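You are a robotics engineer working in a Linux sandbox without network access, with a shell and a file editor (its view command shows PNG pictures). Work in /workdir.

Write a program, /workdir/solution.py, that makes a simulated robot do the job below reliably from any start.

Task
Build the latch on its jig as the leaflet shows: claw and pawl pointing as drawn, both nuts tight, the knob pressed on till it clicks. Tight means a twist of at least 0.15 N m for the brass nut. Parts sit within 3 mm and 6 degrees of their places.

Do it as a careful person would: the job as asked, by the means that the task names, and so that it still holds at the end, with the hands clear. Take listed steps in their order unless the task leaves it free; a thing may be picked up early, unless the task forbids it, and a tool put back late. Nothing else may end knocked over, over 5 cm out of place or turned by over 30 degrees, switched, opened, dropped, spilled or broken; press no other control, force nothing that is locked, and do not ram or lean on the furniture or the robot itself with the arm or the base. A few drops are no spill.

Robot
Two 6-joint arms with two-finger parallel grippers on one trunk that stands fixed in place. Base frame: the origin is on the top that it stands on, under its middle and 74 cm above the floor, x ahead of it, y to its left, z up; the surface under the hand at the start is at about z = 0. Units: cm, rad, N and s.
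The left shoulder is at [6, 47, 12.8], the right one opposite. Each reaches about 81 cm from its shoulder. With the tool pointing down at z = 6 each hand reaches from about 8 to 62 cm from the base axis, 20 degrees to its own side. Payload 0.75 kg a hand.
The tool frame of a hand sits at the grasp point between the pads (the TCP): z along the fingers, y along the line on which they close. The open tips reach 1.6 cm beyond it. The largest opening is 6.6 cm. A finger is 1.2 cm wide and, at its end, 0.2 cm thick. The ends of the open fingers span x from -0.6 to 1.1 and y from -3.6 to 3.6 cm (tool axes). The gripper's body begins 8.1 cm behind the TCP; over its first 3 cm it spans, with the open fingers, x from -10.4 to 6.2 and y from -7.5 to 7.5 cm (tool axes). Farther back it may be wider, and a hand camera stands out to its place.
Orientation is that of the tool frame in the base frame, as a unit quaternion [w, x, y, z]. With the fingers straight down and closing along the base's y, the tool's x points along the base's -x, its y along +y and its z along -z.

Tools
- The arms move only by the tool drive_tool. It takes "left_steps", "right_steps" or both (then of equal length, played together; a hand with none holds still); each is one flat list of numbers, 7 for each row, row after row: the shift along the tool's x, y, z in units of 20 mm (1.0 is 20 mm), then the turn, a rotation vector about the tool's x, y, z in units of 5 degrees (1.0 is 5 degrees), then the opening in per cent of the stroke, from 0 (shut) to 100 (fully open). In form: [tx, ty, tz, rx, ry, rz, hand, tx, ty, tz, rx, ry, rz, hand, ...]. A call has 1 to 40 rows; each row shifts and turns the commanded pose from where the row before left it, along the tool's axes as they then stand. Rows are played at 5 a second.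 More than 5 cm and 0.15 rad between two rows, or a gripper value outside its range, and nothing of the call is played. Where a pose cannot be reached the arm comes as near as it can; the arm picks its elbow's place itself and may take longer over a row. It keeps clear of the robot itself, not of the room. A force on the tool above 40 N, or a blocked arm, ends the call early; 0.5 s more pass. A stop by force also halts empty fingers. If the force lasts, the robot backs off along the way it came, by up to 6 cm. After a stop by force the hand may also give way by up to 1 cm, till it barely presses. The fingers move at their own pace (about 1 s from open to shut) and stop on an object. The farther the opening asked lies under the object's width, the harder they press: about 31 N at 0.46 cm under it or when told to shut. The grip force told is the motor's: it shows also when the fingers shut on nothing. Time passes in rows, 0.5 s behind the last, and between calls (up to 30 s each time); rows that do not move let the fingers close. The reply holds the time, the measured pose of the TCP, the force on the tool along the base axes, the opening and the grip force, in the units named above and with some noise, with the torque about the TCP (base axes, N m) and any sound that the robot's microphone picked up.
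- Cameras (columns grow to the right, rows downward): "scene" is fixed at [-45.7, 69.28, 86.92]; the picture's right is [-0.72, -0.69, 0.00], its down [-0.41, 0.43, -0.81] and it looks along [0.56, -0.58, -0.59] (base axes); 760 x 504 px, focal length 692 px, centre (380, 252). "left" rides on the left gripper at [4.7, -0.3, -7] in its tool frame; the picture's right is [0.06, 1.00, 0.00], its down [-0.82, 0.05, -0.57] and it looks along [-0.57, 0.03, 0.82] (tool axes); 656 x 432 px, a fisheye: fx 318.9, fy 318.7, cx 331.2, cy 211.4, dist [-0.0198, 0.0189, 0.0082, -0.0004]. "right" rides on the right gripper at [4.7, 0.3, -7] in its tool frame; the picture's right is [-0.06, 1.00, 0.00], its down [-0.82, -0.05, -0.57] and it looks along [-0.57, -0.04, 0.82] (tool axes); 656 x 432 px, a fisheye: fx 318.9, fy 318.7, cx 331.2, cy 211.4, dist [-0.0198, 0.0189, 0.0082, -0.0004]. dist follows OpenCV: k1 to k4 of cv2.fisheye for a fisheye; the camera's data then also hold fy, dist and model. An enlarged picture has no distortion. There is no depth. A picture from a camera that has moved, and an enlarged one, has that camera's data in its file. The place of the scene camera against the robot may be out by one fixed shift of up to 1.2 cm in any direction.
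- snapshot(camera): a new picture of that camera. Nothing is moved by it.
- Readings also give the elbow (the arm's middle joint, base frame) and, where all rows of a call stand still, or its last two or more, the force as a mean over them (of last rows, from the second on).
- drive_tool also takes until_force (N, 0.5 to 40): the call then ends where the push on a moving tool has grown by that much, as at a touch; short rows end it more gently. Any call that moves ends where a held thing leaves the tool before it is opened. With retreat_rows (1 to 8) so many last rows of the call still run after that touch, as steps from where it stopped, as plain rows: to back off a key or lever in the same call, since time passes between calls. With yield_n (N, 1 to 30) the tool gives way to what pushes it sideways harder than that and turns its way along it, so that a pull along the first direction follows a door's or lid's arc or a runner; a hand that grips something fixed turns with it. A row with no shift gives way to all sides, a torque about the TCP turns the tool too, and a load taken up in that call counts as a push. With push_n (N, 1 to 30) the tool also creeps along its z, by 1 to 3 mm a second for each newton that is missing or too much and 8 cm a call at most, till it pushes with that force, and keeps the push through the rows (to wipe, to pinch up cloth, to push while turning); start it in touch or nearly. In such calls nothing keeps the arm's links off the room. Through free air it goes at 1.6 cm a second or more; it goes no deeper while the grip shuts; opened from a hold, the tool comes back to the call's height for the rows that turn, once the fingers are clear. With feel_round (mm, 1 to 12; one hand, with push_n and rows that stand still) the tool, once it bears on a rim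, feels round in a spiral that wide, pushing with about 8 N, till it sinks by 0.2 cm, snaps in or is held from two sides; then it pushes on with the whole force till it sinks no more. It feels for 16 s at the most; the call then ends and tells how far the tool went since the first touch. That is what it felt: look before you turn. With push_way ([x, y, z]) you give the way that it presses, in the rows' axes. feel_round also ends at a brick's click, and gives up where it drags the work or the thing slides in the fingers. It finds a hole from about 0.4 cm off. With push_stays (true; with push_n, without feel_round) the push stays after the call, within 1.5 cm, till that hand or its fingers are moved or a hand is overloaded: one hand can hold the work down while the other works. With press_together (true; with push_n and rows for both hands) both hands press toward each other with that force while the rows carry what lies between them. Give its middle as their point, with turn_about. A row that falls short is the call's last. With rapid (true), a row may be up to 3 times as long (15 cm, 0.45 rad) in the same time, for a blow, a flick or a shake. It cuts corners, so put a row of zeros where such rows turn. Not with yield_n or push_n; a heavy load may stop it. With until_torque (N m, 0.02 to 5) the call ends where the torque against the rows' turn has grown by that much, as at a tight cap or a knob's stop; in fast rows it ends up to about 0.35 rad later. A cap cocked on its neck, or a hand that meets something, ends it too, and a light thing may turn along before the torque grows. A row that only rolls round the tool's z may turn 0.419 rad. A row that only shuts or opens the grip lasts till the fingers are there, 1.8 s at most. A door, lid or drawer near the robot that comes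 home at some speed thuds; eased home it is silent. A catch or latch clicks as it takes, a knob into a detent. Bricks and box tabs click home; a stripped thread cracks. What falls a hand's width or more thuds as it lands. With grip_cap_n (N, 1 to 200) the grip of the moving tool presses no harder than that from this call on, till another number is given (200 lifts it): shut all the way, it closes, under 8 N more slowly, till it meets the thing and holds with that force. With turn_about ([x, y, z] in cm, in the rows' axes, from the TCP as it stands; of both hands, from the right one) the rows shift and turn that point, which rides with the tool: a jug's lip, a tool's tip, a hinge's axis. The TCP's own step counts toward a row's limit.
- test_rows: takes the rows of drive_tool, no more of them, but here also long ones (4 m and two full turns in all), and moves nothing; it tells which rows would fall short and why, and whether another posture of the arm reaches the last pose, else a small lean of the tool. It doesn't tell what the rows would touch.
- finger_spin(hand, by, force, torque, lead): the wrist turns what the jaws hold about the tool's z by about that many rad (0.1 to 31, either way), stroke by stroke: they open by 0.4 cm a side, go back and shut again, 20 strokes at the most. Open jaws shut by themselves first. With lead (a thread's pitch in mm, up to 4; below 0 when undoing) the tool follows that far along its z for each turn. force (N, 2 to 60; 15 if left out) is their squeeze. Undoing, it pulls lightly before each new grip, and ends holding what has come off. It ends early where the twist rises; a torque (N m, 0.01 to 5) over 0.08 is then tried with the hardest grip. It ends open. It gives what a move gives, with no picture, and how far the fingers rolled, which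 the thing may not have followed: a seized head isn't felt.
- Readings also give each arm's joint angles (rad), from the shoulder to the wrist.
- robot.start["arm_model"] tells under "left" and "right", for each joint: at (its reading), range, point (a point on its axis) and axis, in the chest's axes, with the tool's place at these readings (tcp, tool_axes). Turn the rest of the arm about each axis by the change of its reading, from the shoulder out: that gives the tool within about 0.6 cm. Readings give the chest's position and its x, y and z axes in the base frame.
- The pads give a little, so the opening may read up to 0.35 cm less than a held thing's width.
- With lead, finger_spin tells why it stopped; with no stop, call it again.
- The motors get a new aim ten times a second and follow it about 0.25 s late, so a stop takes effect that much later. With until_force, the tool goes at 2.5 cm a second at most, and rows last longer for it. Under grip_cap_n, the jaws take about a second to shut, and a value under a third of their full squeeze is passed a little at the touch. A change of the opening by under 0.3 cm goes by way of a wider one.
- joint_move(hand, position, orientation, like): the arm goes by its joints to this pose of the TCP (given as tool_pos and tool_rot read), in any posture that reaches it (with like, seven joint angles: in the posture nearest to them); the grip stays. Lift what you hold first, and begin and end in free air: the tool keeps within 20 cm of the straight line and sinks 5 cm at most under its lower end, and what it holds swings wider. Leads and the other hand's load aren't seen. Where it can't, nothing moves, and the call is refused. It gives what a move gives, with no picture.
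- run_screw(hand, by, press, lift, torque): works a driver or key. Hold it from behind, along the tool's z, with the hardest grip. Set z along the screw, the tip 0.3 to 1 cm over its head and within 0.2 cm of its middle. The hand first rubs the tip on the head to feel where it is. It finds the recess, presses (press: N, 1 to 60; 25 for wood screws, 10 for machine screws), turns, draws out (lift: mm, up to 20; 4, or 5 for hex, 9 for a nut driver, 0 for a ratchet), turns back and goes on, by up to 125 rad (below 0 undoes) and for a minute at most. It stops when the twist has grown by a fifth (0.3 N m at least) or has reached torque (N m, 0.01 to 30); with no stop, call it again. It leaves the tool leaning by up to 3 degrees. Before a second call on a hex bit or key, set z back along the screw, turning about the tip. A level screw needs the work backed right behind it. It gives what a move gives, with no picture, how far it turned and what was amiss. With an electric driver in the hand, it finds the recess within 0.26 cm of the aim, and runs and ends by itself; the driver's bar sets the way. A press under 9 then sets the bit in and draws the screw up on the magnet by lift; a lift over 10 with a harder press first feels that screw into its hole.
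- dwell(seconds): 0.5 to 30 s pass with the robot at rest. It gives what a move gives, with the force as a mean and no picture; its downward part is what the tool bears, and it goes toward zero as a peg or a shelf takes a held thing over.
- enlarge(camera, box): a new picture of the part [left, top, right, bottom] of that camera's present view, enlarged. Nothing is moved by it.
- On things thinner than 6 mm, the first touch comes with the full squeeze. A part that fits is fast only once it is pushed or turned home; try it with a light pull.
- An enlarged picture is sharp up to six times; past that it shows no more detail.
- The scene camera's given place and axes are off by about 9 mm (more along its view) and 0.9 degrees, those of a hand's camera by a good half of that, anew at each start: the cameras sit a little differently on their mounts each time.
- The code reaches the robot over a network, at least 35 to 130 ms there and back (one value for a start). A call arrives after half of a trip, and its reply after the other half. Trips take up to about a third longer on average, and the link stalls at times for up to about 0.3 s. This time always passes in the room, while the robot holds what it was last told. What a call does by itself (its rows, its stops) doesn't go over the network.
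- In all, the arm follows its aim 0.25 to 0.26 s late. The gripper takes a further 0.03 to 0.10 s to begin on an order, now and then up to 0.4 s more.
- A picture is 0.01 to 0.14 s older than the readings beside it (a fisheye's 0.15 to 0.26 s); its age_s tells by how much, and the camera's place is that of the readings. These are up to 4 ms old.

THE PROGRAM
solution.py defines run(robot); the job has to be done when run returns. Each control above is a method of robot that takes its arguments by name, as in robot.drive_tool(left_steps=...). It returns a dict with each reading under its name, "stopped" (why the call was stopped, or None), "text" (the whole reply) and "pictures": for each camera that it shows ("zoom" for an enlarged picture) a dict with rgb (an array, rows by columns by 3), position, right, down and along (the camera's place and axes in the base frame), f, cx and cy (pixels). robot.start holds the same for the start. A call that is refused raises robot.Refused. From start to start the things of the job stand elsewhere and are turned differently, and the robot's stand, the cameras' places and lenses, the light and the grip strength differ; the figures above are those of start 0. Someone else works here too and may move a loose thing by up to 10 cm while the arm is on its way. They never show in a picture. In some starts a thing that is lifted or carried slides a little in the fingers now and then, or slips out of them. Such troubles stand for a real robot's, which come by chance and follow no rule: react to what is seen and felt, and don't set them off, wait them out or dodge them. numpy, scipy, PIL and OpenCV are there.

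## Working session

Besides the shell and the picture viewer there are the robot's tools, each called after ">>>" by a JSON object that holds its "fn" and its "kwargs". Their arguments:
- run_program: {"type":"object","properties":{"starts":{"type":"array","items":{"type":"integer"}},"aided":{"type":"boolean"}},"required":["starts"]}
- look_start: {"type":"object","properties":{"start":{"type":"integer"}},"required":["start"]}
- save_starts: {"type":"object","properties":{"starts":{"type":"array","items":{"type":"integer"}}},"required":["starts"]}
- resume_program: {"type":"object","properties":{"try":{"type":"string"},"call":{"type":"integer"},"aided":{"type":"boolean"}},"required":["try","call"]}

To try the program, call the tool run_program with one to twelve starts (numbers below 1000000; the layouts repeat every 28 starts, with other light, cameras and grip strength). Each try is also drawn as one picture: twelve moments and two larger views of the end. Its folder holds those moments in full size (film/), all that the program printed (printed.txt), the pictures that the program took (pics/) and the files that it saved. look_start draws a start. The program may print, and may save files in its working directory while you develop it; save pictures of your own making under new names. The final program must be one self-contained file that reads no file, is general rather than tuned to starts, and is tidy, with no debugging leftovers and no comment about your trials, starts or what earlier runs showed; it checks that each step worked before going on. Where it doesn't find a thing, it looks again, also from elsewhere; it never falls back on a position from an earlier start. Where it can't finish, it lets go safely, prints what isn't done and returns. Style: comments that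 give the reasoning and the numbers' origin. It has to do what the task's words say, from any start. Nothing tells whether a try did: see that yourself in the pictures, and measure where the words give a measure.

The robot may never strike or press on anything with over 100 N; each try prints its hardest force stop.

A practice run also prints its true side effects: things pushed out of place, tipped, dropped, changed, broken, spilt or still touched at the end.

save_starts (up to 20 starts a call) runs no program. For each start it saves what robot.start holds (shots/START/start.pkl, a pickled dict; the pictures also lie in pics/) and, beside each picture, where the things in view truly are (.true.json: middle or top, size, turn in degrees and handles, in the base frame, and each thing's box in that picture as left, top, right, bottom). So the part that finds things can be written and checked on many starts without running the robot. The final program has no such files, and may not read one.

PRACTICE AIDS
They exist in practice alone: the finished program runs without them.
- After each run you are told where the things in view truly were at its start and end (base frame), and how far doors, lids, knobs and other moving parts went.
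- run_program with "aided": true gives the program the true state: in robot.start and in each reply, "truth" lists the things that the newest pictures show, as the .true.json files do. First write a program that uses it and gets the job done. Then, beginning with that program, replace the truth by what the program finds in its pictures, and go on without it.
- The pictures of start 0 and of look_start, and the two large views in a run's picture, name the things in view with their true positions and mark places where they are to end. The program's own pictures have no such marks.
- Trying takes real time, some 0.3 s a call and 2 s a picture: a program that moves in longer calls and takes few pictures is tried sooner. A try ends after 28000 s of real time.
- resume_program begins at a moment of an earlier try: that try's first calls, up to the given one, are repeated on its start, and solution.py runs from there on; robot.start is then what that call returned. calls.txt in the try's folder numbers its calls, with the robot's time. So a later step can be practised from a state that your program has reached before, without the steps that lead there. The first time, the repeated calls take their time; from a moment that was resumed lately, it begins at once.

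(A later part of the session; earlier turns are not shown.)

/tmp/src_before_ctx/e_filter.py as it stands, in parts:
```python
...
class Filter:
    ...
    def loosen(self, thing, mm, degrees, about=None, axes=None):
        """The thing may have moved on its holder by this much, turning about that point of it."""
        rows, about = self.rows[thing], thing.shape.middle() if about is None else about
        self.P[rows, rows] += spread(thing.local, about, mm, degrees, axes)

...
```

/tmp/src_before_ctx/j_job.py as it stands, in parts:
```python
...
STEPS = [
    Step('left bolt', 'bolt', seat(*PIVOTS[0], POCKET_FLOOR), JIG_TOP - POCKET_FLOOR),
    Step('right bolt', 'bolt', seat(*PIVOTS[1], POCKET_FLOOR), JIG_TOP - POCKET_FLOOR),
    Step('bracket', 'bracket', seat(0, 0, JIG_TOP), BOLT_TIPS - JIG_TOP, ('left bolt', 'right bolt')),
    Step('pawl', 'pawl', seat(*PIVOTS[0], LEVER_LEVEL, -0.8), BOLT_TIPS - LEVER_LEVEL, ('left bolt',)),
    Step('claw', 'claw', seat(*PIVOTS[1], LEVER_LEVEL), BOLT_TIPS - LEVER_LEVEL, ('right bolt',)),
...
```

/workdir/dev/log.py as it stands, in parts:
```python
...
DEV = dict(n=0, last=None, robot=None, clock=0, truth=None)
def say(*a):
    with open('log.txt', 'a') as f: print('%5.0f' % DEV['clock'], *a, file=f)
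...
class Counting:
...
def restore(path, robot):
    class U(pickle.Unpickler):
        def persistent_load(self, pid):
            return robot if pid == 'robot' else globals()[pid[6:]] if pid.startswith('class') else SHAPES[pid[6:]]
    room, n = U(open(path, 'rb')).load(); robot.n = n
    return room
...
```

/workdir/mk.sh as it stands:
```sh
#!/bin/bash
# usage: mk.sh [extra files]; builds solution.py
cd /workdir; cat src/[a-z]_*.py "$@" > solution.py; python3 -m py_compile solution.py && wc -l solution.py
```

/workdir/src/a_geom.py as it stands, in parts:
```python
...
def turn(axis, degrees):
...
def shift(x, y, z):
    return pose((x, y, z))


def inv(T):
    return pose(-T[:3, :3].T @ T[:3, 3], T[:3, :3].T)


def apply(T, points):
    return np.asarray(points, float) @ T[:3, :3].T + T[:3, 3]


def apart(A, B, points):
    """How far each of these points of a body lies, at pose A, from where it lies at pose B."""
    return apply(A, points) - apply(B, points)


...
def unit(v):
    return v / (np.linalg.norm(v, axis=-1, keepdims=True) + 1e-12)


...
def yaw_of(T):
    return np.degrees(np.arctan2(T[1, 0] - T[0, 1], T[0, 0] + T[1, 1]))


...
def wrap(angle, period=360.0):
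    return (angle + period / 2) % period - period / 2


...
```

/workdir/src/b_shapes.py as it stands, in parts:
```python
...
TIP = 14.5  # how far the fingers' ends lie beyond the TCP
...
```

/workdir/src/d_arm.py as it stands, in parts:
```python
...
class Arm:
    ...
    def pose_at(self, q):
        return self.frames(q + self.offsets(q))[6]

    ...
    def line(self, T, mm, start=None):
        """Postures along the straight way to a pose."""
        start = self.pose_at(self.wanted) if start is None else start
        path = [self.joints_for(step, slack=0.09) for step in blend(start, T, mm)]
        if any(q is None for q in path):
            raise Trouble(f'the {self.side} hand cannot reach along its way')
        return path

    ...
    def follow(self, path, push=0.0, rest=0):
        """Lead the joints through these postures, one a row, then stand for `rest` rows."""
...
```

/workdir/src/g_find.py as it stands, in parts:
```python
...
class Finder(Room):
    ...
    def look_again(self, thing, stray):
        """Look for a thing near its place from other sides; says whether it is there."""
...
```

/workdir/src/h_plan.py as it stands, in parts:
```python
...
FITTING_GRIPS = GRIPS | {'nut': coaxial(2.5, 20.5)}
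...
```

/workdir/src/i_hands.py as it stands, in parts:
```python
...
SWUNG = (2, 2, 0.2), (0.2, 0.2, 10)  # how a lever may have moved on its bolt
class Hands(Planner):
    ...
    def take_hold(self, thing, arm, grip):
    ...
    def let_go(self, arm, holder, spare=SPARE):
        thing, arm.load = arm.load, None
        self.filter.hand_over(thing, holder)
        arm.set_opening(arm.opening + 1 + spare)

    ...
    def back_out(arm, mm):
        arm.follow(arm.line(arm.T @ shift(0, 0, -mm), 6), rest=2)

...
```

```bash
cd /workdir && awk '$1>=924 && $1<=1060' runs/032_start200/log.txt | cut -c1-170
```

```text
  924   v78 r jig ok sup 0.87 shown 0.51 sur 0 [-0.04  0.17  0.07] [-0.    0.02 -0.06] post 0.89 
  924   v78 r nut ok sup 0.92 shown 0.96 sur 0 [ 0.16 -0.44  0.99] [-0.62  0.29  0.26] post 0.90 
  924 INSPECT right nut [0.56 0.13] [0.61] 0.78 -0.00
  924 CHECKPOINT right nut call 524 wall 1580 cpu 178 rss 220 MB
  924 PLAN knob left 0.84 0.11 0.15
  942   v79 l knob ok sup 0.93 shown 1.00 sur 0 [ 0.24  0.05 -0.11] [-0.03 -0.    0.  ] post 0.93 
  942 refound 0.21
  944 creep 28 [2.77 1.14 0.05]
  946 creep 20 [1.9  0.75 1.53]
  946   v80 l knob ok sup 0.88 shown 1.00 sur 2 [-0.33  0.23 -0.39] [ 0.03 -0.03 -0.01] post 0.88 
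  948 creep 13 [ 0.39 -0.03  1.37]
  949 creep 8 [0.28 1.04 0.32]
  950 creep 4 [-0.34  0.08 -0.95]
  952 grip knob 17.00 18.00 [ 1.55 -0.34  0.39  0.    0.    0.  ]
  955   v81 l knob ok sup 0.84 shown 0.85 sur 1 [-0.02 -0.41  0.07] [ 0.3   0.23 -0.09] post 0.83 
  955 load knob 17.00 [ 0.31 -0.08  0.13] [-0.31 -0.23  0.04]
  962   v82 l jig ok sup 0.81 shown 0.22 sur 0 [ 0.19  0.27 -0.08] [ 0.12 -0.    0.02] post 0.80 
  962   v82 l pawl NO sup 0.46 shown 0.26 sur 2 [ 0.07 -0.28 -0.58] [-0.07 -0.05 -0.11]  
  962   v82 l knob ok sup 0.73 shown 0.85 sur 1 [0.14 0.13 0.06] [ 0.04  0.15 -0.03] post 0.74 
  962 load knob 17.00 [-0.13 -0.05 -0.04] [-0.15  0.   -0.  ]
  968 creep 9.50 [-0.44 -2.08  1.42]
  969 creep 7 [-0.26 -2.14  0.31]
  969   v83 l jig ok sup 0.77 shown 0.21 sur 1 [-0.03 -0.12 -0.11] [0.04 0.04 0.06] post 0.76 
  969   v83 l pawl NO sup 0.43 shown 0.22 sur 3 [ 0.1  -0.37 -0.85] [-0.25 -0.06 -0.17]  
  969   v83 l knob ok sup 0.78 shown 0.82 sur 0 [-0.1   0.06 -0.16] [ 0.06  0.08 -0.03] post 0.79 
  969 load knob 17.00 [-0.01  0.1   0.05] [-0.09 -0.03  0.  ]
  973 creep 5 [-1.06 -0.52 -2.79]
  973 miss [1.19]
  974 creep 3.50 [-0.06  0.48 -1.89]
  974 miss [0.52]
  975 creep 2.50 [-0.09  0.47 -1.05]
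  975 miss [0.53]
  976 down 11.80 [-0.04 -0.1  -0.05] [ 4.9 -5.9  9.1]
  977 down 9.80 [ 0.36 -0.53  1.77] [ 3.4 -4.8  7.9]
  978 down 7.30 [ 0.9  -1.46  3.51] [ 4.7 -6.3  5.5]
  980   v84 l jig ok sup 0.79 shown 0.20 sur 1 [0.1  0.09 0.09] [ 0.08  0.03 -0.02] post 0.79 
  980   v84 l knob ok sup 0.79 shown 0.83 sur 0 [ 0.25 -0.01  0.26] [-0.02 -0.05 -0.08] post 0.78 
  980 load knob 17.00 [-0.09 -0.22 -0.11] [0.04 0.01 0.08]
  980 heights [13.62]
  986 creep 9.50 [0.31 1.08 2.7 ]
  987 creep 7 [0.59 0.36 4.22]
  987   v85 l jig ok sup 0.81 shown 0.21 sur 1 [-0.12 -0.13  0.07] [0.02 0.07 0.07] post 0.82 
  987   v85 l pawl NO sup 0.42 shown 0.27 sur 4 [ 0.16 -0.37 -0.73] [-0.34 -0.08 -0.19]  
  987   v85 l knob ok sup 0.74 shown 0.85 sur 1 [-0.15 -0.17 -0.09] [-0.14  0.02 -0.02] post 0.75 
  987 load knob 17.00 [0.15 0.08 0.09] [0.01 0.15 0.01]
  991 creep 5 [-0.22  1.25 -3.79]
  991 miss [1.36]
  992 creep 3.50 [ 0.07  1.48 -2.42]
  992 miss [1.56]
  993 creep 2.50 [ 1.14 -0.04 -2.01]
  993 miss [1.17]
  994 creep 1.50 [ 0.84  0.03 -1.48]
  994 miss [0.84]
  996 creep 9.50 [0.73 0.73 1.63]
  997 creep 7 [-0.55  0.58 -0.79]
  997   v86 l jig ok sup 0.77 shown 0.21 sur 3 [-0.17 -0.2  -0.06] [-0.03  0.08  0.1 ] post 0.78 
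  997   v86 l pawl NO sup 0.42 shown 0.26 sur 3 [ 0.14 -0.26 -0.81] [-0.23  0.15 -0.1 ]  
  997   v86 l knob ok sup 0.77 shown 0.83 sur 3 [-0.25 -0.26 -0.13] [-0.04  0.    0.09] post 0.77 
  997 load knob 17.00 [0.22 0.14 0.14] [ 0.02  0.05 -0.09]
 1001 creep 5 [-1.07  0.73  0.65]
 1001 miss [1.29]
 1002 creep 3.50 [-0.88  0.55  1.05]
 1002 miss [1.06]
 1003 creep 2.50 [-0.78  0.39 -1.05]
 1003 miss [0.92]
 1004 creep 1.50 [-0.68  0.19 -0.05]
 1004 miss [0.74]
 1005 down 11.80 [-0.26 -0.1   0.06] [-4.6  6.5 -0.2]
 1006 down 9.80 [ 0.08 -0.51  2.07] [-5.4  6.7  1.2]
 1007 down 7.30 [ 1.   -3.07  1.78] [ 1.4 -1.7  2.5]
 1008 down 4.30 [ 0.68 -2.85 -0.72] [ 2.3 -3.2  0.4]
 1010 down 0.00 [ 0.55 -2.87  3.03] [ 1.7 -4.5  2.8]
 1010   v87 l jig ok sup 0.76 shown 0.19 sur 0 [-0.03 -0.02  0.07] [0.05 0.04 0.03] post 0.76 
 1010   v87 l knob ok sup 0.77 shown 0.84 sur 0 [ 0.11 -0.05  0.11] [ 0.06 -0.12 -0.  ] post 0.76 
 1010 load knob 17.00 [-0.01 -0.11 -0.03] [ 0.1  -0.08  0.02]
 1010 heights [4.5]
 1017 creep 9.50 [-0.81 -1.2  -0.04]
 1018 creep 7 [-0.74 -0.8  -1.74]
 1018   v88 l jig ok sup 0.85 shown 0.21 sur 2 [ 0.26  0.13 -0.2 ] [ 0.08 -0.07 -0.08] post 0.82 
 1018   v88 l pawl NO sup 0.53 shown 0.24 sur 2 [ 0.22 -0.26 -0.21] [-0.37 -0.25 -0.09]  
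 1018   v88 l knob ok sup 0.78 shown 0.83 sur 1 [-0.1   0.09 -0.46] [-0.01  0.13  0.07] post 0.77 
 1018 load knob 17.00 [0.01 0.1  0.14] [-0.11  0.05 -0.08]
 1022 creep 5 [-1.15 -0.25 -1.37]
 1022 miss [1.2]
 1023 creep 3.50 [-1.17 -0.12  0.09]
 1023 miss [1.19]
 1024 creep 2.50 [-0.45 -0.33 -1.59]
 1024 miss [0.55]
 1026 down 11.80 [-0.01 -0.71  0.78] [ 1.6 -1.5  1.2]
 1027 down 9.80 [ 0.44 -1.04  1.94] [ 3.8 -4.2  1.7]
 1028 down 7.30 [ 0.92 -1.55  3.56] [ 3.8 -3.8  3.7]
 1029   v89 l jig ok sup 0.82 shown 0.21 sur 2 [ 0.25  0.01 -0.16] [ 0.06 -0.05 -0.05] post 0.82 
 1029   v89 l knob ok sup 0.79 shown 0.83 sur 0 [ 0.3  -0.16  0.31] [0.02 0.02 0.01] post 0.77 
 1029 load knob 17.00 [ 0.02 -0.31 -0.09] [-0.01 -0.01 -0.01]
 1029 heights [13.9]
 1035 creep 9.50 [2.42 0.96 3.7 ]
 1036 creep 7 [2.   0.52 4.58]
 1036   v90 l jig ok sup 0.82 shown 0.22 sur 1 [-0.1  -0.01  0.18] [0.04 0.06 0.  ] post 0.84 
 1036   v90 l pawl NO sup 0.45 shown 0.27 sur 2 [ 0.21 -0.25 -0.39] [-0.17  0.01 -0.15]  
 1036   v90 l knob ok sup 0.71 shown 0.84 sur 1 [-0.12  0.12  0.18] [-0.14 -0.    0.13] post 0.74 
 1036 load knob 17.00 [-0.09  0.12 -0.07] [ 0.06  0.12 -0.12]
 1041 creep 5 [1.75 0.83 1.11]
 1041 miss [1.95]
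 1042 creep 3.50 [1.67 0.74 1.21]
 1042 miss [1.84]
 1043 creep 2.50 [0.64 0.43 0.23]
 1043 miss [0.75]
 1044 down 11.80 [0.31 0.56 0.13] [-0.8  2.2  3.6]
 1045 down 9.80 [0.55 0.15 2.04] [ 1.5 -1.3  6.1]
 1046 down 7.30 [ 0.79 -0.65  4.35] [ 2.1 -0.9  8.3]
 1048   v91 l jig ok sup 0.78 shown 0.20 sur 1 [ 0.02 -0.2  -0.23] [-0.01  0.    0.04] post 0.75 
 1048   v91 l knob ok sup 0.78 shown 0.85 sur 0 [-0.12 -0.05 -0.16] [-0.02 -0.2  -0.01] post 0.75 
 1048 load knob 17.00 [0.08 0.11 0.1 ] [ 0.18 -0.03  0.05]
 1048 heights [12.52]
 1054 creep 9.50 [-0.74 -1.37 -0.05]
 1055 creep 7 [-2.44 -0.33  0.85]
 1055   v92 l jig ok sup 0.79 shown 0.21 sur 0 [-0.04 -0.11 -0.03] [-0.02  0.04  0.02] post 0.78 
 1055   v92 l pawl NO sup 0.44 shown 0.25 sur 4 [ 0.21 -0.33 -0.53] [-0.13  0.01 -0.22]  
 1055   v92 l knob ok sup 0.75 shown 0.82 sur 1 [ 0.13 -0.16  0.04] [ 0.02  0.02 -0.05] post 0.74 
 1055 load knob 17.00 [ 0.07 -0.13  0.03] [-0.03 -0.01  0.05]
 1060 creep 5 [-0.99 -1.39 -0.34]
 1060 miss [1.72]
 1060 creep 3.50 [-1.15 -0.   -2.82]
 1060 miss [1.23]
```

```bash
cd /workdir && cat dev/mv.py && python3 dev/mv.py 032_start200 640 2 78 82 92 95
```

```text
import sys,glob,cv2; sys.path.insert(0,'/workdir/dev'); from u import mont
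# mv.py run-folder size cols numbers...
d=sys.argv[1]; size=int(sys.argv[2]); cols=int(sys.argv[3]); ims=[]
ns=[]
for a in sys.argv[4:]:
    if '-' in a: x,y=map(int,a.split('-')); ns+=range(x,y+1)
    else: ns.append(int(a))
for n in ns:
    im=cv2.imread(f'/workdir/runs/{d}/v%03d.jpg'%n)
    if im is None: continue
    im=im[...,::-1].copy(); k=size/max(im.shape[:2]); im=cv2.resize(im,None,fx=k,fy=k,interpolation=cv2.INTER_AREA if k<1 else cv2.INTER_CUBIC); cv2.putText(im,str(n),(5,22),0,.7,(255,255,0),2); ims.append(im)
mont(ims,'/workdir/view/a.png',cols,gamma=.8)
```

View /workdir/view/a.png

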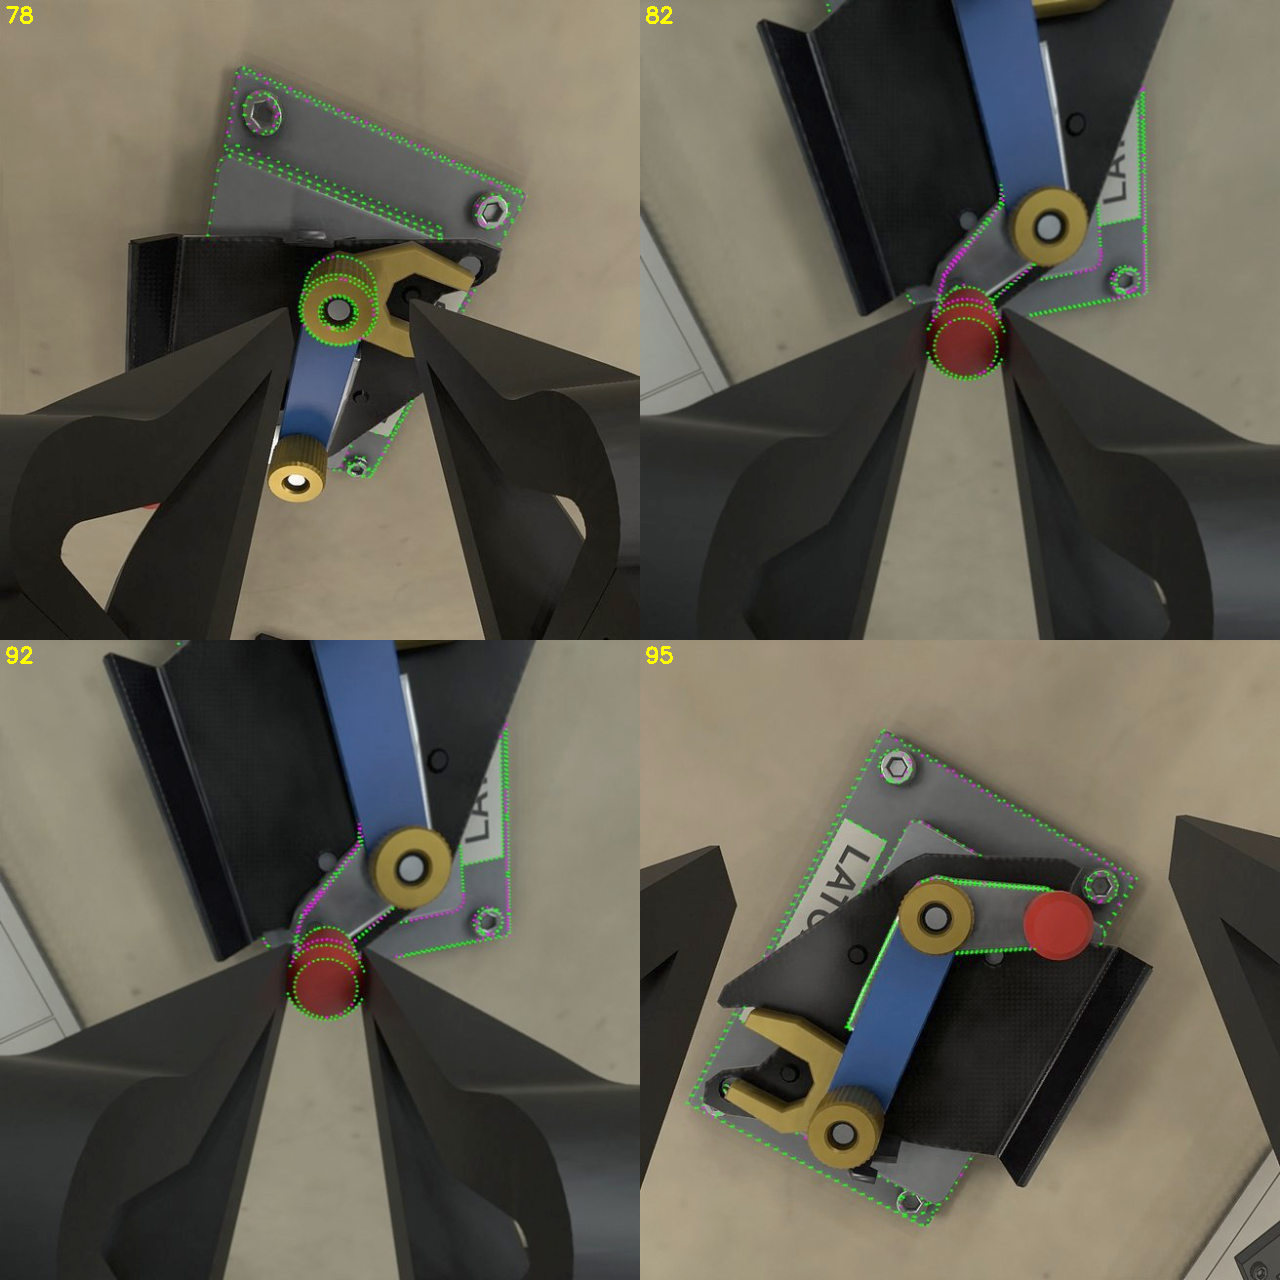

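```bash
cd /workdir && awk '$1>=479 && $1<=760' runs/032_start200/log.txt | grep -v "creep\|jig ok" | cut -c1-150
```

```text
  479   v56 r claw ok sup 0.86 shown 0.96 sur 0 [-0.13  0.11  0.23] [ 0.11 -0.3   0.1 ] post 0.83 
  479 INSPECT claw [ 0.01 -0.03] [0.27] 0.31 0.10
  479 CHECKPOINT claw call 235 wall 880 cpu 139 rss 220 MB
  479 PLAN strap right 1.71 0.11 0.09
  490   v57 r strap ok sup 0.91 shown 1.00 sur 9 [-1.64 14.41  7.87] [-1.47 -0.13 -0.24] post 0.91 
  490 refound 14.13
  494   v58 r strap ok sup 0.91 shown 1.00 sur 0 [-0.02  0.03  0.01] [-0.02  0.05 -0.01] post 0.91 
  500 grip strap 17.70 19.00 [ 0.97 -0.48  1.24 -0.    0.    0.  ]
  503   v59 r strap ok sup 0.92 shown 0.88 sur 1 [ 0.67  0.38 -0.23] [-0.18  0.14  0.18] post 0.90 
  503 load strap 17.70 [-0.08 -0.75  0.14] [-0.16  0.11 -0.21]
  513   v60 r bolt ok sup 0.66 shown 0.30 sur 1 [-0.29 -0.11 -0.59] [ 0.14 -0.16  0.05] post 0.68 
  513   v60 r strap ok sup 0.90 shown 0.88 sur 3 [-0.36  0.11  0.03] [ 0.26 -0.29  0.13] post 0.89 
  513 load strap 17.70 [ 0.05 -0.19  0.01] [-0.31  0.22 -0.18]
  516   v61 r bolt ok sup 0.84 shown 0.17 sur 0 [ 0.05  0.04 -0.06] [-0.01  0.02  0.02] post 0.80 
  516   v61 r strap ok sup 0.90 shown 0.88 sur 5 [0.41 0.28 0.1 ] [ 0.06  0.02 -0.15] post 0.89 
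  516 load strap 17.70 [0.13 0.28 0.06] [-0.01  0.06  0.12]
  519 miss [0.9  0.88]
  520 miss [0.52 0.58]
  520 miss [0.28 0.33]
  522 down 14.30 [ 0.47  0.55 -0.03] [-1.3 -1.5  1.2]
  523 down 12.30 [0.8  1.01 1.7 ] [-0.5 -1.3  1.9]
  524 down 9.80 [1.01 1.33 2.82] [0.7 2.4 4.6]
  525 down 6.80 [0.86 1.23 1.21] [1.1 0.1 2.2]
  526 down 3.40 [0.1  0.11 0.1 ] [1.  1.7 1.9]
  527 down 0.00 [0.29 0.44 1.11] [1.1 0.7 2.8]
  527   v62 r strap ok sup 0.90 shown 0.75 sur 0 [-0.15  0.04  0.05] [-0.06  0.02  0.1 ] post 0.89 
  527 load strap 17.70 [ 0.06 -0.16 -0.01] [ 0.04 -0.06 -0.09]
  527 heights [4.33 4.17]
  527 before release [-0.5   0.09  4.25  0.08  0.13  0.38]
  533   v63 r strap ok sup 0.89 shown 0.87 sur 0 [-0.59  0.16  0.02] [-0.31  0.17 -0.33] post 0.89 
  533 INSPECT strap [-0.05 -0.67] [-0.16  0.18] 0.35 -0.07
  533 CHECKPOINT strap call 266 wall 972 cpu 149 rss 220 MB
  544 PLAN left nut left 0.92 0.00 0.09
  556   v64 l nut ok sup 0.82 shown 1.00 sur 8 [-0.4  -3.89  3.68] [-0.18  0.1   0.02] post 0.67 
  556 refound 2.26
  560   v65 l nut ok sup 0.83 shown 1.00 sur 4 [-1.16  0.05  1.89] [-0.17  0.09 -0.  ] post 0.81 
  568 grip nut 19.00 20.50 [-0.22  0.79  0.92 -0.   -0.    0.  ]
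  571   v66 l nut ok sup 0.88 shown 0.90 sur 2 [-0.93  0.52  1.14] [-0.   -0.21 -0.1 ] post 0.87 
  571 load nut 19.00 [ 0.51  0.76 -0.7 ] [ 0.03 -0.2   0.26]
  578   v67 l bolt NO sup 0.36 shown 0.09 sur 0 [-0.09 -0.06  0.08] [ 0.02  0.01 -0.02]  
  578   v67 l nut ok sup 0.84 shown 0.88 sur 4 [-0.18  0.65  1.48] [0.12 0.07 0.1 ] post 0.81 
  578 load nut 19.00 [-0.22  0.18 -0.06] [-0.06  0.14 -0.07]
  583   v68 l nut ok sup 0.81 shown 0.89 sur 2 [-0.28  0.73  0.86] [-0.   -0.09  0.12] post 0.82 
  583 load nut 19.00 [ 0.32  0.13 -0.14] [-0.14  0.   -0.24]
  586 miss [1.16]
  587 miss [0.31]
  588 miss [0.62]
  589 down 5.66 [-0.35 -0.59 -0.09] [-0.6 -0.5  1.1]
  590 down 3.66 [-0.09 -1.    1.77] [ 1.7 -4.2  2. ]
  591 down 1.16 [-0.19 -1.09  1.48] [ 1.9 -3.8  1.2]
  592 down 0.00 [-0.32 -0.77  0.76] [-1.   2.1  0.9]
  592   v69 l nut ok sup 0.89 shown 0.89 sur 1 [-0.57  0.39  0.8 ] [ 0.21 -0.11 -0.21] post 0.88 
  592 load nut 19.00 [ 0.32 -0.28 -0.32] [-0.27  0.19  0.25]
  592 heights [8.78]
  592 before release [ 0.35 -0.87  8.78  0.31  0.23 14.54]
  592 ROLL 2.75 -2.55 -0.07
  605 stroke [0.05 0.09 0.  ] [ 2.6 -6.4 -0.9] 20.50
  619 stroke [ 0.   -0.07  0.03] [-3.5  4.3  1.9] 19.90
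  637 stroke [0.14 0.09 0.04] [ 1.2 -2.8  4.8] 19.30
  650 stroke [-0.22 -0.07 -0.02] [-2.2  3.6  1.9] 19.50
  673 stroke [-0.25 -0.15  0.02] [-3.9  7.2 -0.4] 20.50
  687 stroke [-0.2  -0.08  0.  ] [-1.1  0.6  2.9] 20.10
  710 stroke [-0.13 -0.06  0.06] [-4.5  6.7  2.3] 19.00
  721   ! call 386 drive_tool stopped in row 5 (left hand): the torque grew by the amount asked; the commanded pose is now the measured one | left joi
  731 tighten [0.02 0.06 0.15] [-2.1  3.9  0.9] 1.60 20.00
  732 tighten [-0.02 -0.01  0.08] [-2.6  4.3  1.4] 1.55 19.90
  734 tighten [-0.03 -0.04  0.07] [-2.7  4.6  0.9] 1.49 19.70
  735 tighten [-0.03  0.    0.  ] [-3.1  4.6  1.7] 1.44 19.40
  736 tighten [-0.02  0.01  0.09] [-2.2  3.9  1.7] 1.39 19.00
  738 tighten [-0.12 -0.08  0.13] [-4.   6.5  0.7] 1.35 18.90
  739 tighten [0.06 0.1  0.18] [ 0.8 -0.1  3.8] 1.31 18.90
  741 tighten [-0.22 -0.15  0.15] [-3.1  6.   0. ] 1.26 18.90
  742 tighten [0.14 0.12 0.22] [ 4.5 -6.7  6.5] 1.21 18.90
  743 tighten [0.14 0.1  0.25] [ 3.6 -5.6  5.7] 1.16 18.90
  745 tighten [-0.27 -0.18  0.24] [-3.3  5.6  0. ] 1.11 18.90
  746 tighten [0.17 0.18 0.27] [ 5.1 -6.9  6.6] 1.07 18.90
  747 tighten [-0.02 -0.01  0.33] [ 2.  -4.2  2.9] 1.02 18.90
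  749 tighten [0.02 0.01 0.39] [ 2.2 -3.5  4. ] 0.98 18.90
  752   v70 l nut ok sup 0.86 shown 0.97 sur 0 [-0.34 -0.09  1.11] [-0.19 -0.34  0.27] post 0.85 
  752 INSPECT left nut [ 0.16 -0.38] [0.78] 0.52 0.00
  752 CHECKPOINT left nut call 411 wall 1347 cpu 169 rss 220 MB
  752 PLAN right nut right 0.58 0.00 0.17
```

```bash
cd /workdir && python3 dev/mv.py 032_start200 520 3 48 56 63 67 70 74; echo; for f in runs/0{24,25,32}_*/log.txt; do echo -n "$(echo $f | cut -d/ -f2) "; grep "INSPECT \(pawl\|claw\)" $f | awk '{printf "%s %s  ", $3, $NF}'; echo; done
```

```text
024_start11 pawl 1.45  claw 0.77  pawl 1.20  claw 1.07  
024_start12 pawl 0.14  claw -0.04  pawl -0.67  claw -0.11  
024_start13 pawl -0.36  claw -0.69  pawl -0.68  claw -1.00  
024_start15 pawl -0.50  claw -0.30  pawl -0.69  claw -1.29  pawl -1.42  claw -1.32  pawl -0.94  claw -1.24  pawl -0.91  claw -1.44  pawl -1.10  claw -1.27  pawl -1.21  claw -1.24  pawl -1.04  claw -1.30  pawl -1.29  claw -1.19  
024_start16 pawl 0.44  claw -0.51  pawl 0.57  claw -0.47  
024_start17 pawl -0.93  claw -0.50  pawl -2.26  claw -0.83  
024_start18 pawl -0.97  claw -0.66  pawl -1.79  claw -1.55  
024_start19 pawl 0.27  claw 0.70  pawl 0.33  claw -0.71  
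024_start20 pawl -0.04  
024_start21 pawl -0.38  claw -0.27  pawl 1.45  claw -0.99  pawl 1.37  claw -0.70  pawl 0.99  claw -0.67  pawl 1.03  claw -0.64  pawl 0.36  claw -0.60  pawl 0.31  claw -0.69  pawl 0.41  claw -0.67  pawl 0.05  claw -0.64  
024_start22 
024_start3 pawl 0.19  claw 0.23  pawl -1.78  claw -0.14  
025_start35 pawl 0.90  claw 0.18  pawl 1.33  claw 0.27  
025_start36 pawl 0.29  claw -1.20  pawl -0.56  claw -0.87  
025_start37 
025_start41 pawl 1.32  claw -0.22  pawl 2.18  claw -1.72  
025_start48 pawl 0.81  claw -0.06  pawl 2.19  claw -1.99  
025_start50 pawl 0.43  claw -4.18  pawl 0.56  claw -0.97  
032_start200 pawl -0.68  claw 0.10  pawl -4.98  claw 1.01  
032_start201 pawl -0.55  claw -0.15  pawl 0.07  claw -0.71  
032_start202 pawl -0.09  pawl 0.49  claw 0.00  pawl -0.44  claw 0.30  
032_start203 pawl -0.92  claw -1.11  pawl 0.86  claw -0.41  
032_start204 pawl 0.87  claw -0.34  pawl 1.26  claw -0.30  
032_start205 pawl 1.49  claw 0.06  pawl 1.34  claw -0.75  
032_start206 pawl 0.74  claw -0.02  pawl 1.66  claw -0.26  
032_start207 pawl -0.04  claw -0.36  pawl -2.21  claw -0.97  
032_start208 pawl 0.56  claw -0.14  pawl 0.45  claw -0.06  
032_start209 pawl 2.39  pawl 0.92  claw 0.11  pawl 0.91  claw -0.16  
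032_start210 pawl 1.72  claw -0.08  pawl 0.88  claw -0.78  
032_start211 pawl 0.86  claw 0.68  pawl 1.63  claw -0.26  
```

View /workdir/view/a.png

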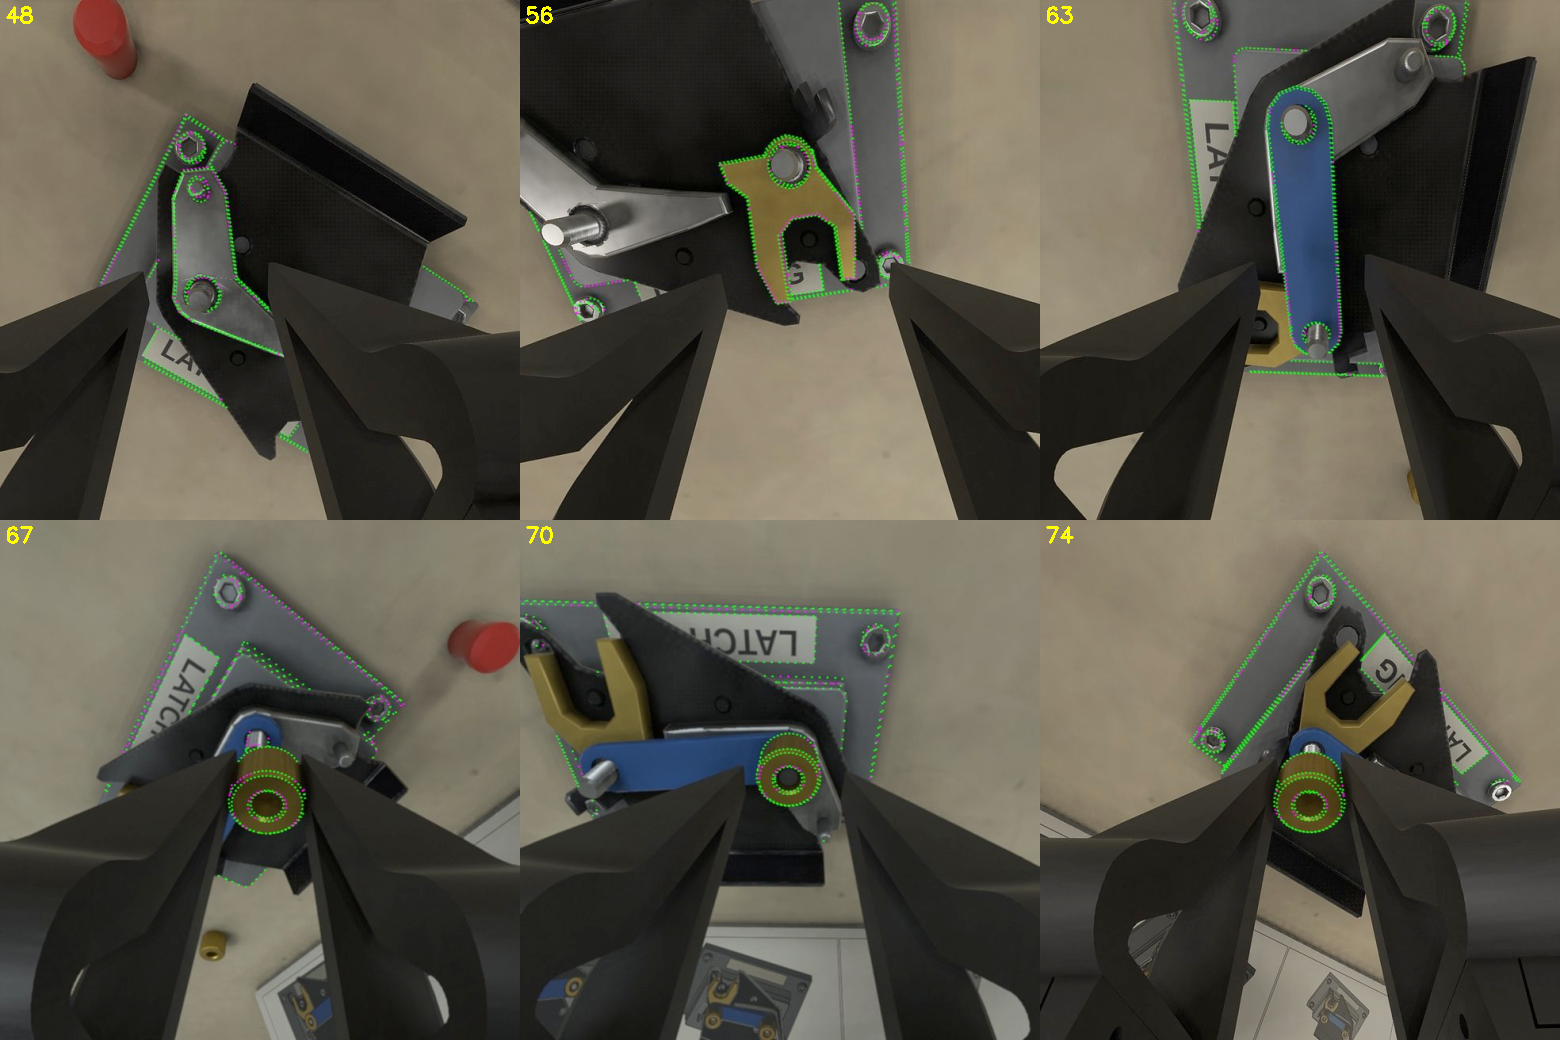

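```bash
cd /workdir && cat > dev/exp13.py <<'E'

def run(robot):
    import traceback
    r = Counting(robot)
    b = restore('/workdir/runs/032_start200/cp_knob.pkl', r)
    try:
        step = STEPS[3]; lever = b.fitted['pawl']; handle = b.fitted['knob']
        b.filter.loosen(lever, 0.3, (0.3, 0.3, 3), about=(0, 0, 0)); b.look_again(lever, SWUNG)
        error = wrap(yaw_of(lever.local) - yaw_of(step.seat)); say('error', error)
        swing = lambda a: lever.T @ turn('z', a) @ inv(lever.T)
        plan = b.plan(handle, handle.T, [(0.0, swing(-error) @ handle.T)], FITTING_GRIPS[handle.kind])
        arm = plan.arm
        b.take_hold(handle, arm, plan.grip)
        start = arm.T; W = arm.pose_at(arm.wanted); L = lever.T
        def angle(): 
            a, c = (apply(inv(L), apply(T, (3.8, 0, TIP - 3))) for T in (start, arm.T))
            return math.degrees(math.atan2(c[1], c[0]) - math.atan2(a[1], a[0])), np.linalg.norm(c[:2]) - np.linalg.norm(a[:2]), c[2] - a[2]
        way = unit(apart(swing(1) @ start, start, (3.8, 0, TIP - 3)))
        for mm in range(2, 42, 2):
            arm.follow(arm.line(shift(*mm * way) @ W, 2), rest=2)
            say('pull', mm, np.array(angle()), arm.force, arm.force @ way, arm.torque)
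            if mm % 4 == 0:
                b.robot.snapshot(camera='scene'); say([(t['name'], t['yaw']) for t in DEV['truth'] or [] if 'pawl' in t['name'] or 'bracket' in t['name']])
            if angle()[0] > 8 or abs(arm.force @ way) > 22: break
        arm.follow([arm.q], rest=2); say('relaxed', np.array(angle()), arm.force)
        b.let_go(arm, b.jig); b.back_out(arm, 22)
        b.filter.loosen(lever, 0.1, (0, 0, 6), about=(0, 0, 0)); b.look_again(lever, SWUNG)
        say('error', wrap(yaw_of(lever.local) - yaw_of(step.seat)))
    except Exception as e:
        say(traceback.format_exc()); print(repr(e))
E
./mk.sh dev/log.py dev/exp13.py; sed -n 610,620p runs/032_start200/calls.txt | cut -c1-150
```

```text
2347 solution.py
610 1067.6 s enlarge
611 1072.5 s drive_tool
612 1073.7 s drive_tool
613 1074.6 s drive_tool
614 1075.9 s drive_tool
615 1077.7 s drive_tool
616 1077.7 s enlarge
617 1085.7 s drive_tool
618 1092.2 s drive_tool
619 1093.7 s drive_tool
620 1093.8 s enlarge
```

>>> {"fn": "resume_program", "kwargs": {"try": "032_start200", "call": 616, "aided": true}}

```text
start 200: the program ran to its end; ended at 1139 s after 28 calls; force stops 0; side effects: none; picture: runs/033_start200/film.png
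truly, at the start (base frame, cm): latch bracket middle [35.3, 29.9, 2.3], turned 170.0 degrees; pivot bolt middle [35.7, -13.7, 1.8], turned -112.0 degrees; pivot bolt middle [36.8, 14.4, 1.8], turned 59.0 degrees; forked claw middle [47.7, -32.6, 0.4], turned 172.0 degrees; latch pawl middle [36.1, -41.4, 1.0], turned 138.0 degrees; cover strap middle [32.3, -30.8, 1.4], turned -67.0 degrees; brass nut middle [10.1, 9.7, 0.8], turned -78.0 degrees; brass nut middle [45.3, -17.6, 0.8], turned 67.0 degrees; release knob middle [43.5, 8.7, 1.3], turned 101.0 degrees; bracket rest middle [32.5, 30.1, 0.6], turned -108.0 degrees; strap rest middle [32.3, -30.8, 0.6], turned -67.0 degrees; leaflet middle [62.4, -2.0, 13.3], turned -90.0 degrees
truly, at the end (base frame, cm): latch bracket middle [38.4, -1.9, 4.1], turned -89.0 degrees; pivot bolt middle [37.6, 1.1, 4.0], turned -153.0 degrees; pivot bolt middle [38.3, -5.7, 4.0], turned 146.0 degrees; forked claw middle [36.6, -5.6, 3.7], turned -88.0 degrees; latch pawl middle [38.8, 0.0, 4.3], turned -95.0 degrees; cover strap middle [37.9, -2.3, 4.3], turned 96.0 degrees; brass nut middle [37.6, 1.1, 5.3], turned -177.0 degrees; brass nut middle [38.3, -5.7, 5.3], turned 32.0 degrees; release knob middle [40.5, 2.6, 5.4], turned 120.0 degrees; bracket rest middle [32.5, 30.1, 0.6], turned -108.0 degrees; leaflet middle [62.4, -2.0, 13.3], turned -90.0 degrees; strap rest middle [32.3, -30.9, 0.6], turned -67.0 degrees
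```

```bash
cd /workdir; cut -c1-200 runs/033_start200/log.txt
```

```text
 1091   v1 r jig ok sup 0.91 shown 0.54 sur 2 [-0.67 -0.47 -0.68] [-0.03  0.17 -0.1 ] post 0.89 
 1091   v1 r pawl ok sup 0.97 shown 0.43 sur 6 [-1.32 -1.23  0.93] [-0.89 -0.52 -5.18] post 0.98 | true [-1.9  1.6 -1.4] yaw 1 tilt 0
 1091 error -5.9425773663693064
 1106   v2 l knob ok sup 0.98 shown 1.00 sur 1 [0.02 0.01 1.21] [ 0.   -0.08 -0.28] post 0.98 | true [-1.7  1.6 -0.5] yaw 0 tilt 0
 1106 refound 0.78
 1108 creep 28 [ 0.43  2.95 -1.05]
 1110 creep 20 [0.38 0.91 0.99]
 1110   v3 l knob ok sup 0.97 shown 1.00 sur 5 [ 0.18 -0.6   0.27] [0.13 0.03 0.12] post 0.97 | true [-1.9  2.  -0.5] yaw 0 tilt 0
 1112 creep 13 [ 0.07 -0.35 -1.55]
 1113 creep 8 [-1.14 -0.49  1.15]
 1114 creep 4 [-0.34  0.71 -0.26]
 1116 grip knob 17.10 18.00 [-0.58  0.48  1.31 -0.   -0.    0.  ]
 1118   ! call 632 drive_tool None | left joints allow a turn about the tool's z of: [5.061, -1.047] / heard: snap
 1118 pull 2 [ 0.79  0.31 -0.92] [ 10.8 -11.8  -3.3] -15.32826307265222 [0.19 0.05 0.  ]
 1119 pull 4 [ 1.23  0.18 -0.77] [ 12.4 -14.7  -4.2] -18.616927017833095 [ 0.18 -0.08  0.07]
 1119 [('latch bracket', -89.0), ('latch pawl', -95.0), ('bracket rest', -108.0)]
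 1120 pull 6 [ 1.89  0.04 -0.8 ] [ 12.9 -16.7  -5.1] -20.605894511454263 [ 0.14 -0.14  0.07]
 1121 pull 8 [ 2.64 -0.38 -0.29] [ 11.6 -16.4  -7.2] -19.702974018233704 [-0.05 -0.37  0.08]
 1121 [('latch bracket', -88.0), ('latch pawl', -95.0), ('bracket rest', -108.0)]
 1122 pull 10 [ 3.31 -0.72  0.42] [ 16.3 -21.1  -5.4] -26.05934249974737 [ 0.09 -0.19  0.03]
 1124 relaxed [ 1.78 -0.81  0.54] [0.5 2.4 1.4]
 1139   v4 r jig ok sup 0.91 shown 0.53 sur 1 [-0.06 -0.01 -0.45] [ 0.08  0.04 -0.03] post 0.90 
 1139   v4 r pawl ok sup 0.96 shown 0.45 sur 2 [-0.28  0.17  0.62] [-0.35 -0.21  0.18] post 0.96 | true [-1.7  1.5 -1.6] yaw 1 tilt 0
 1139 error -5.71447252742351
```

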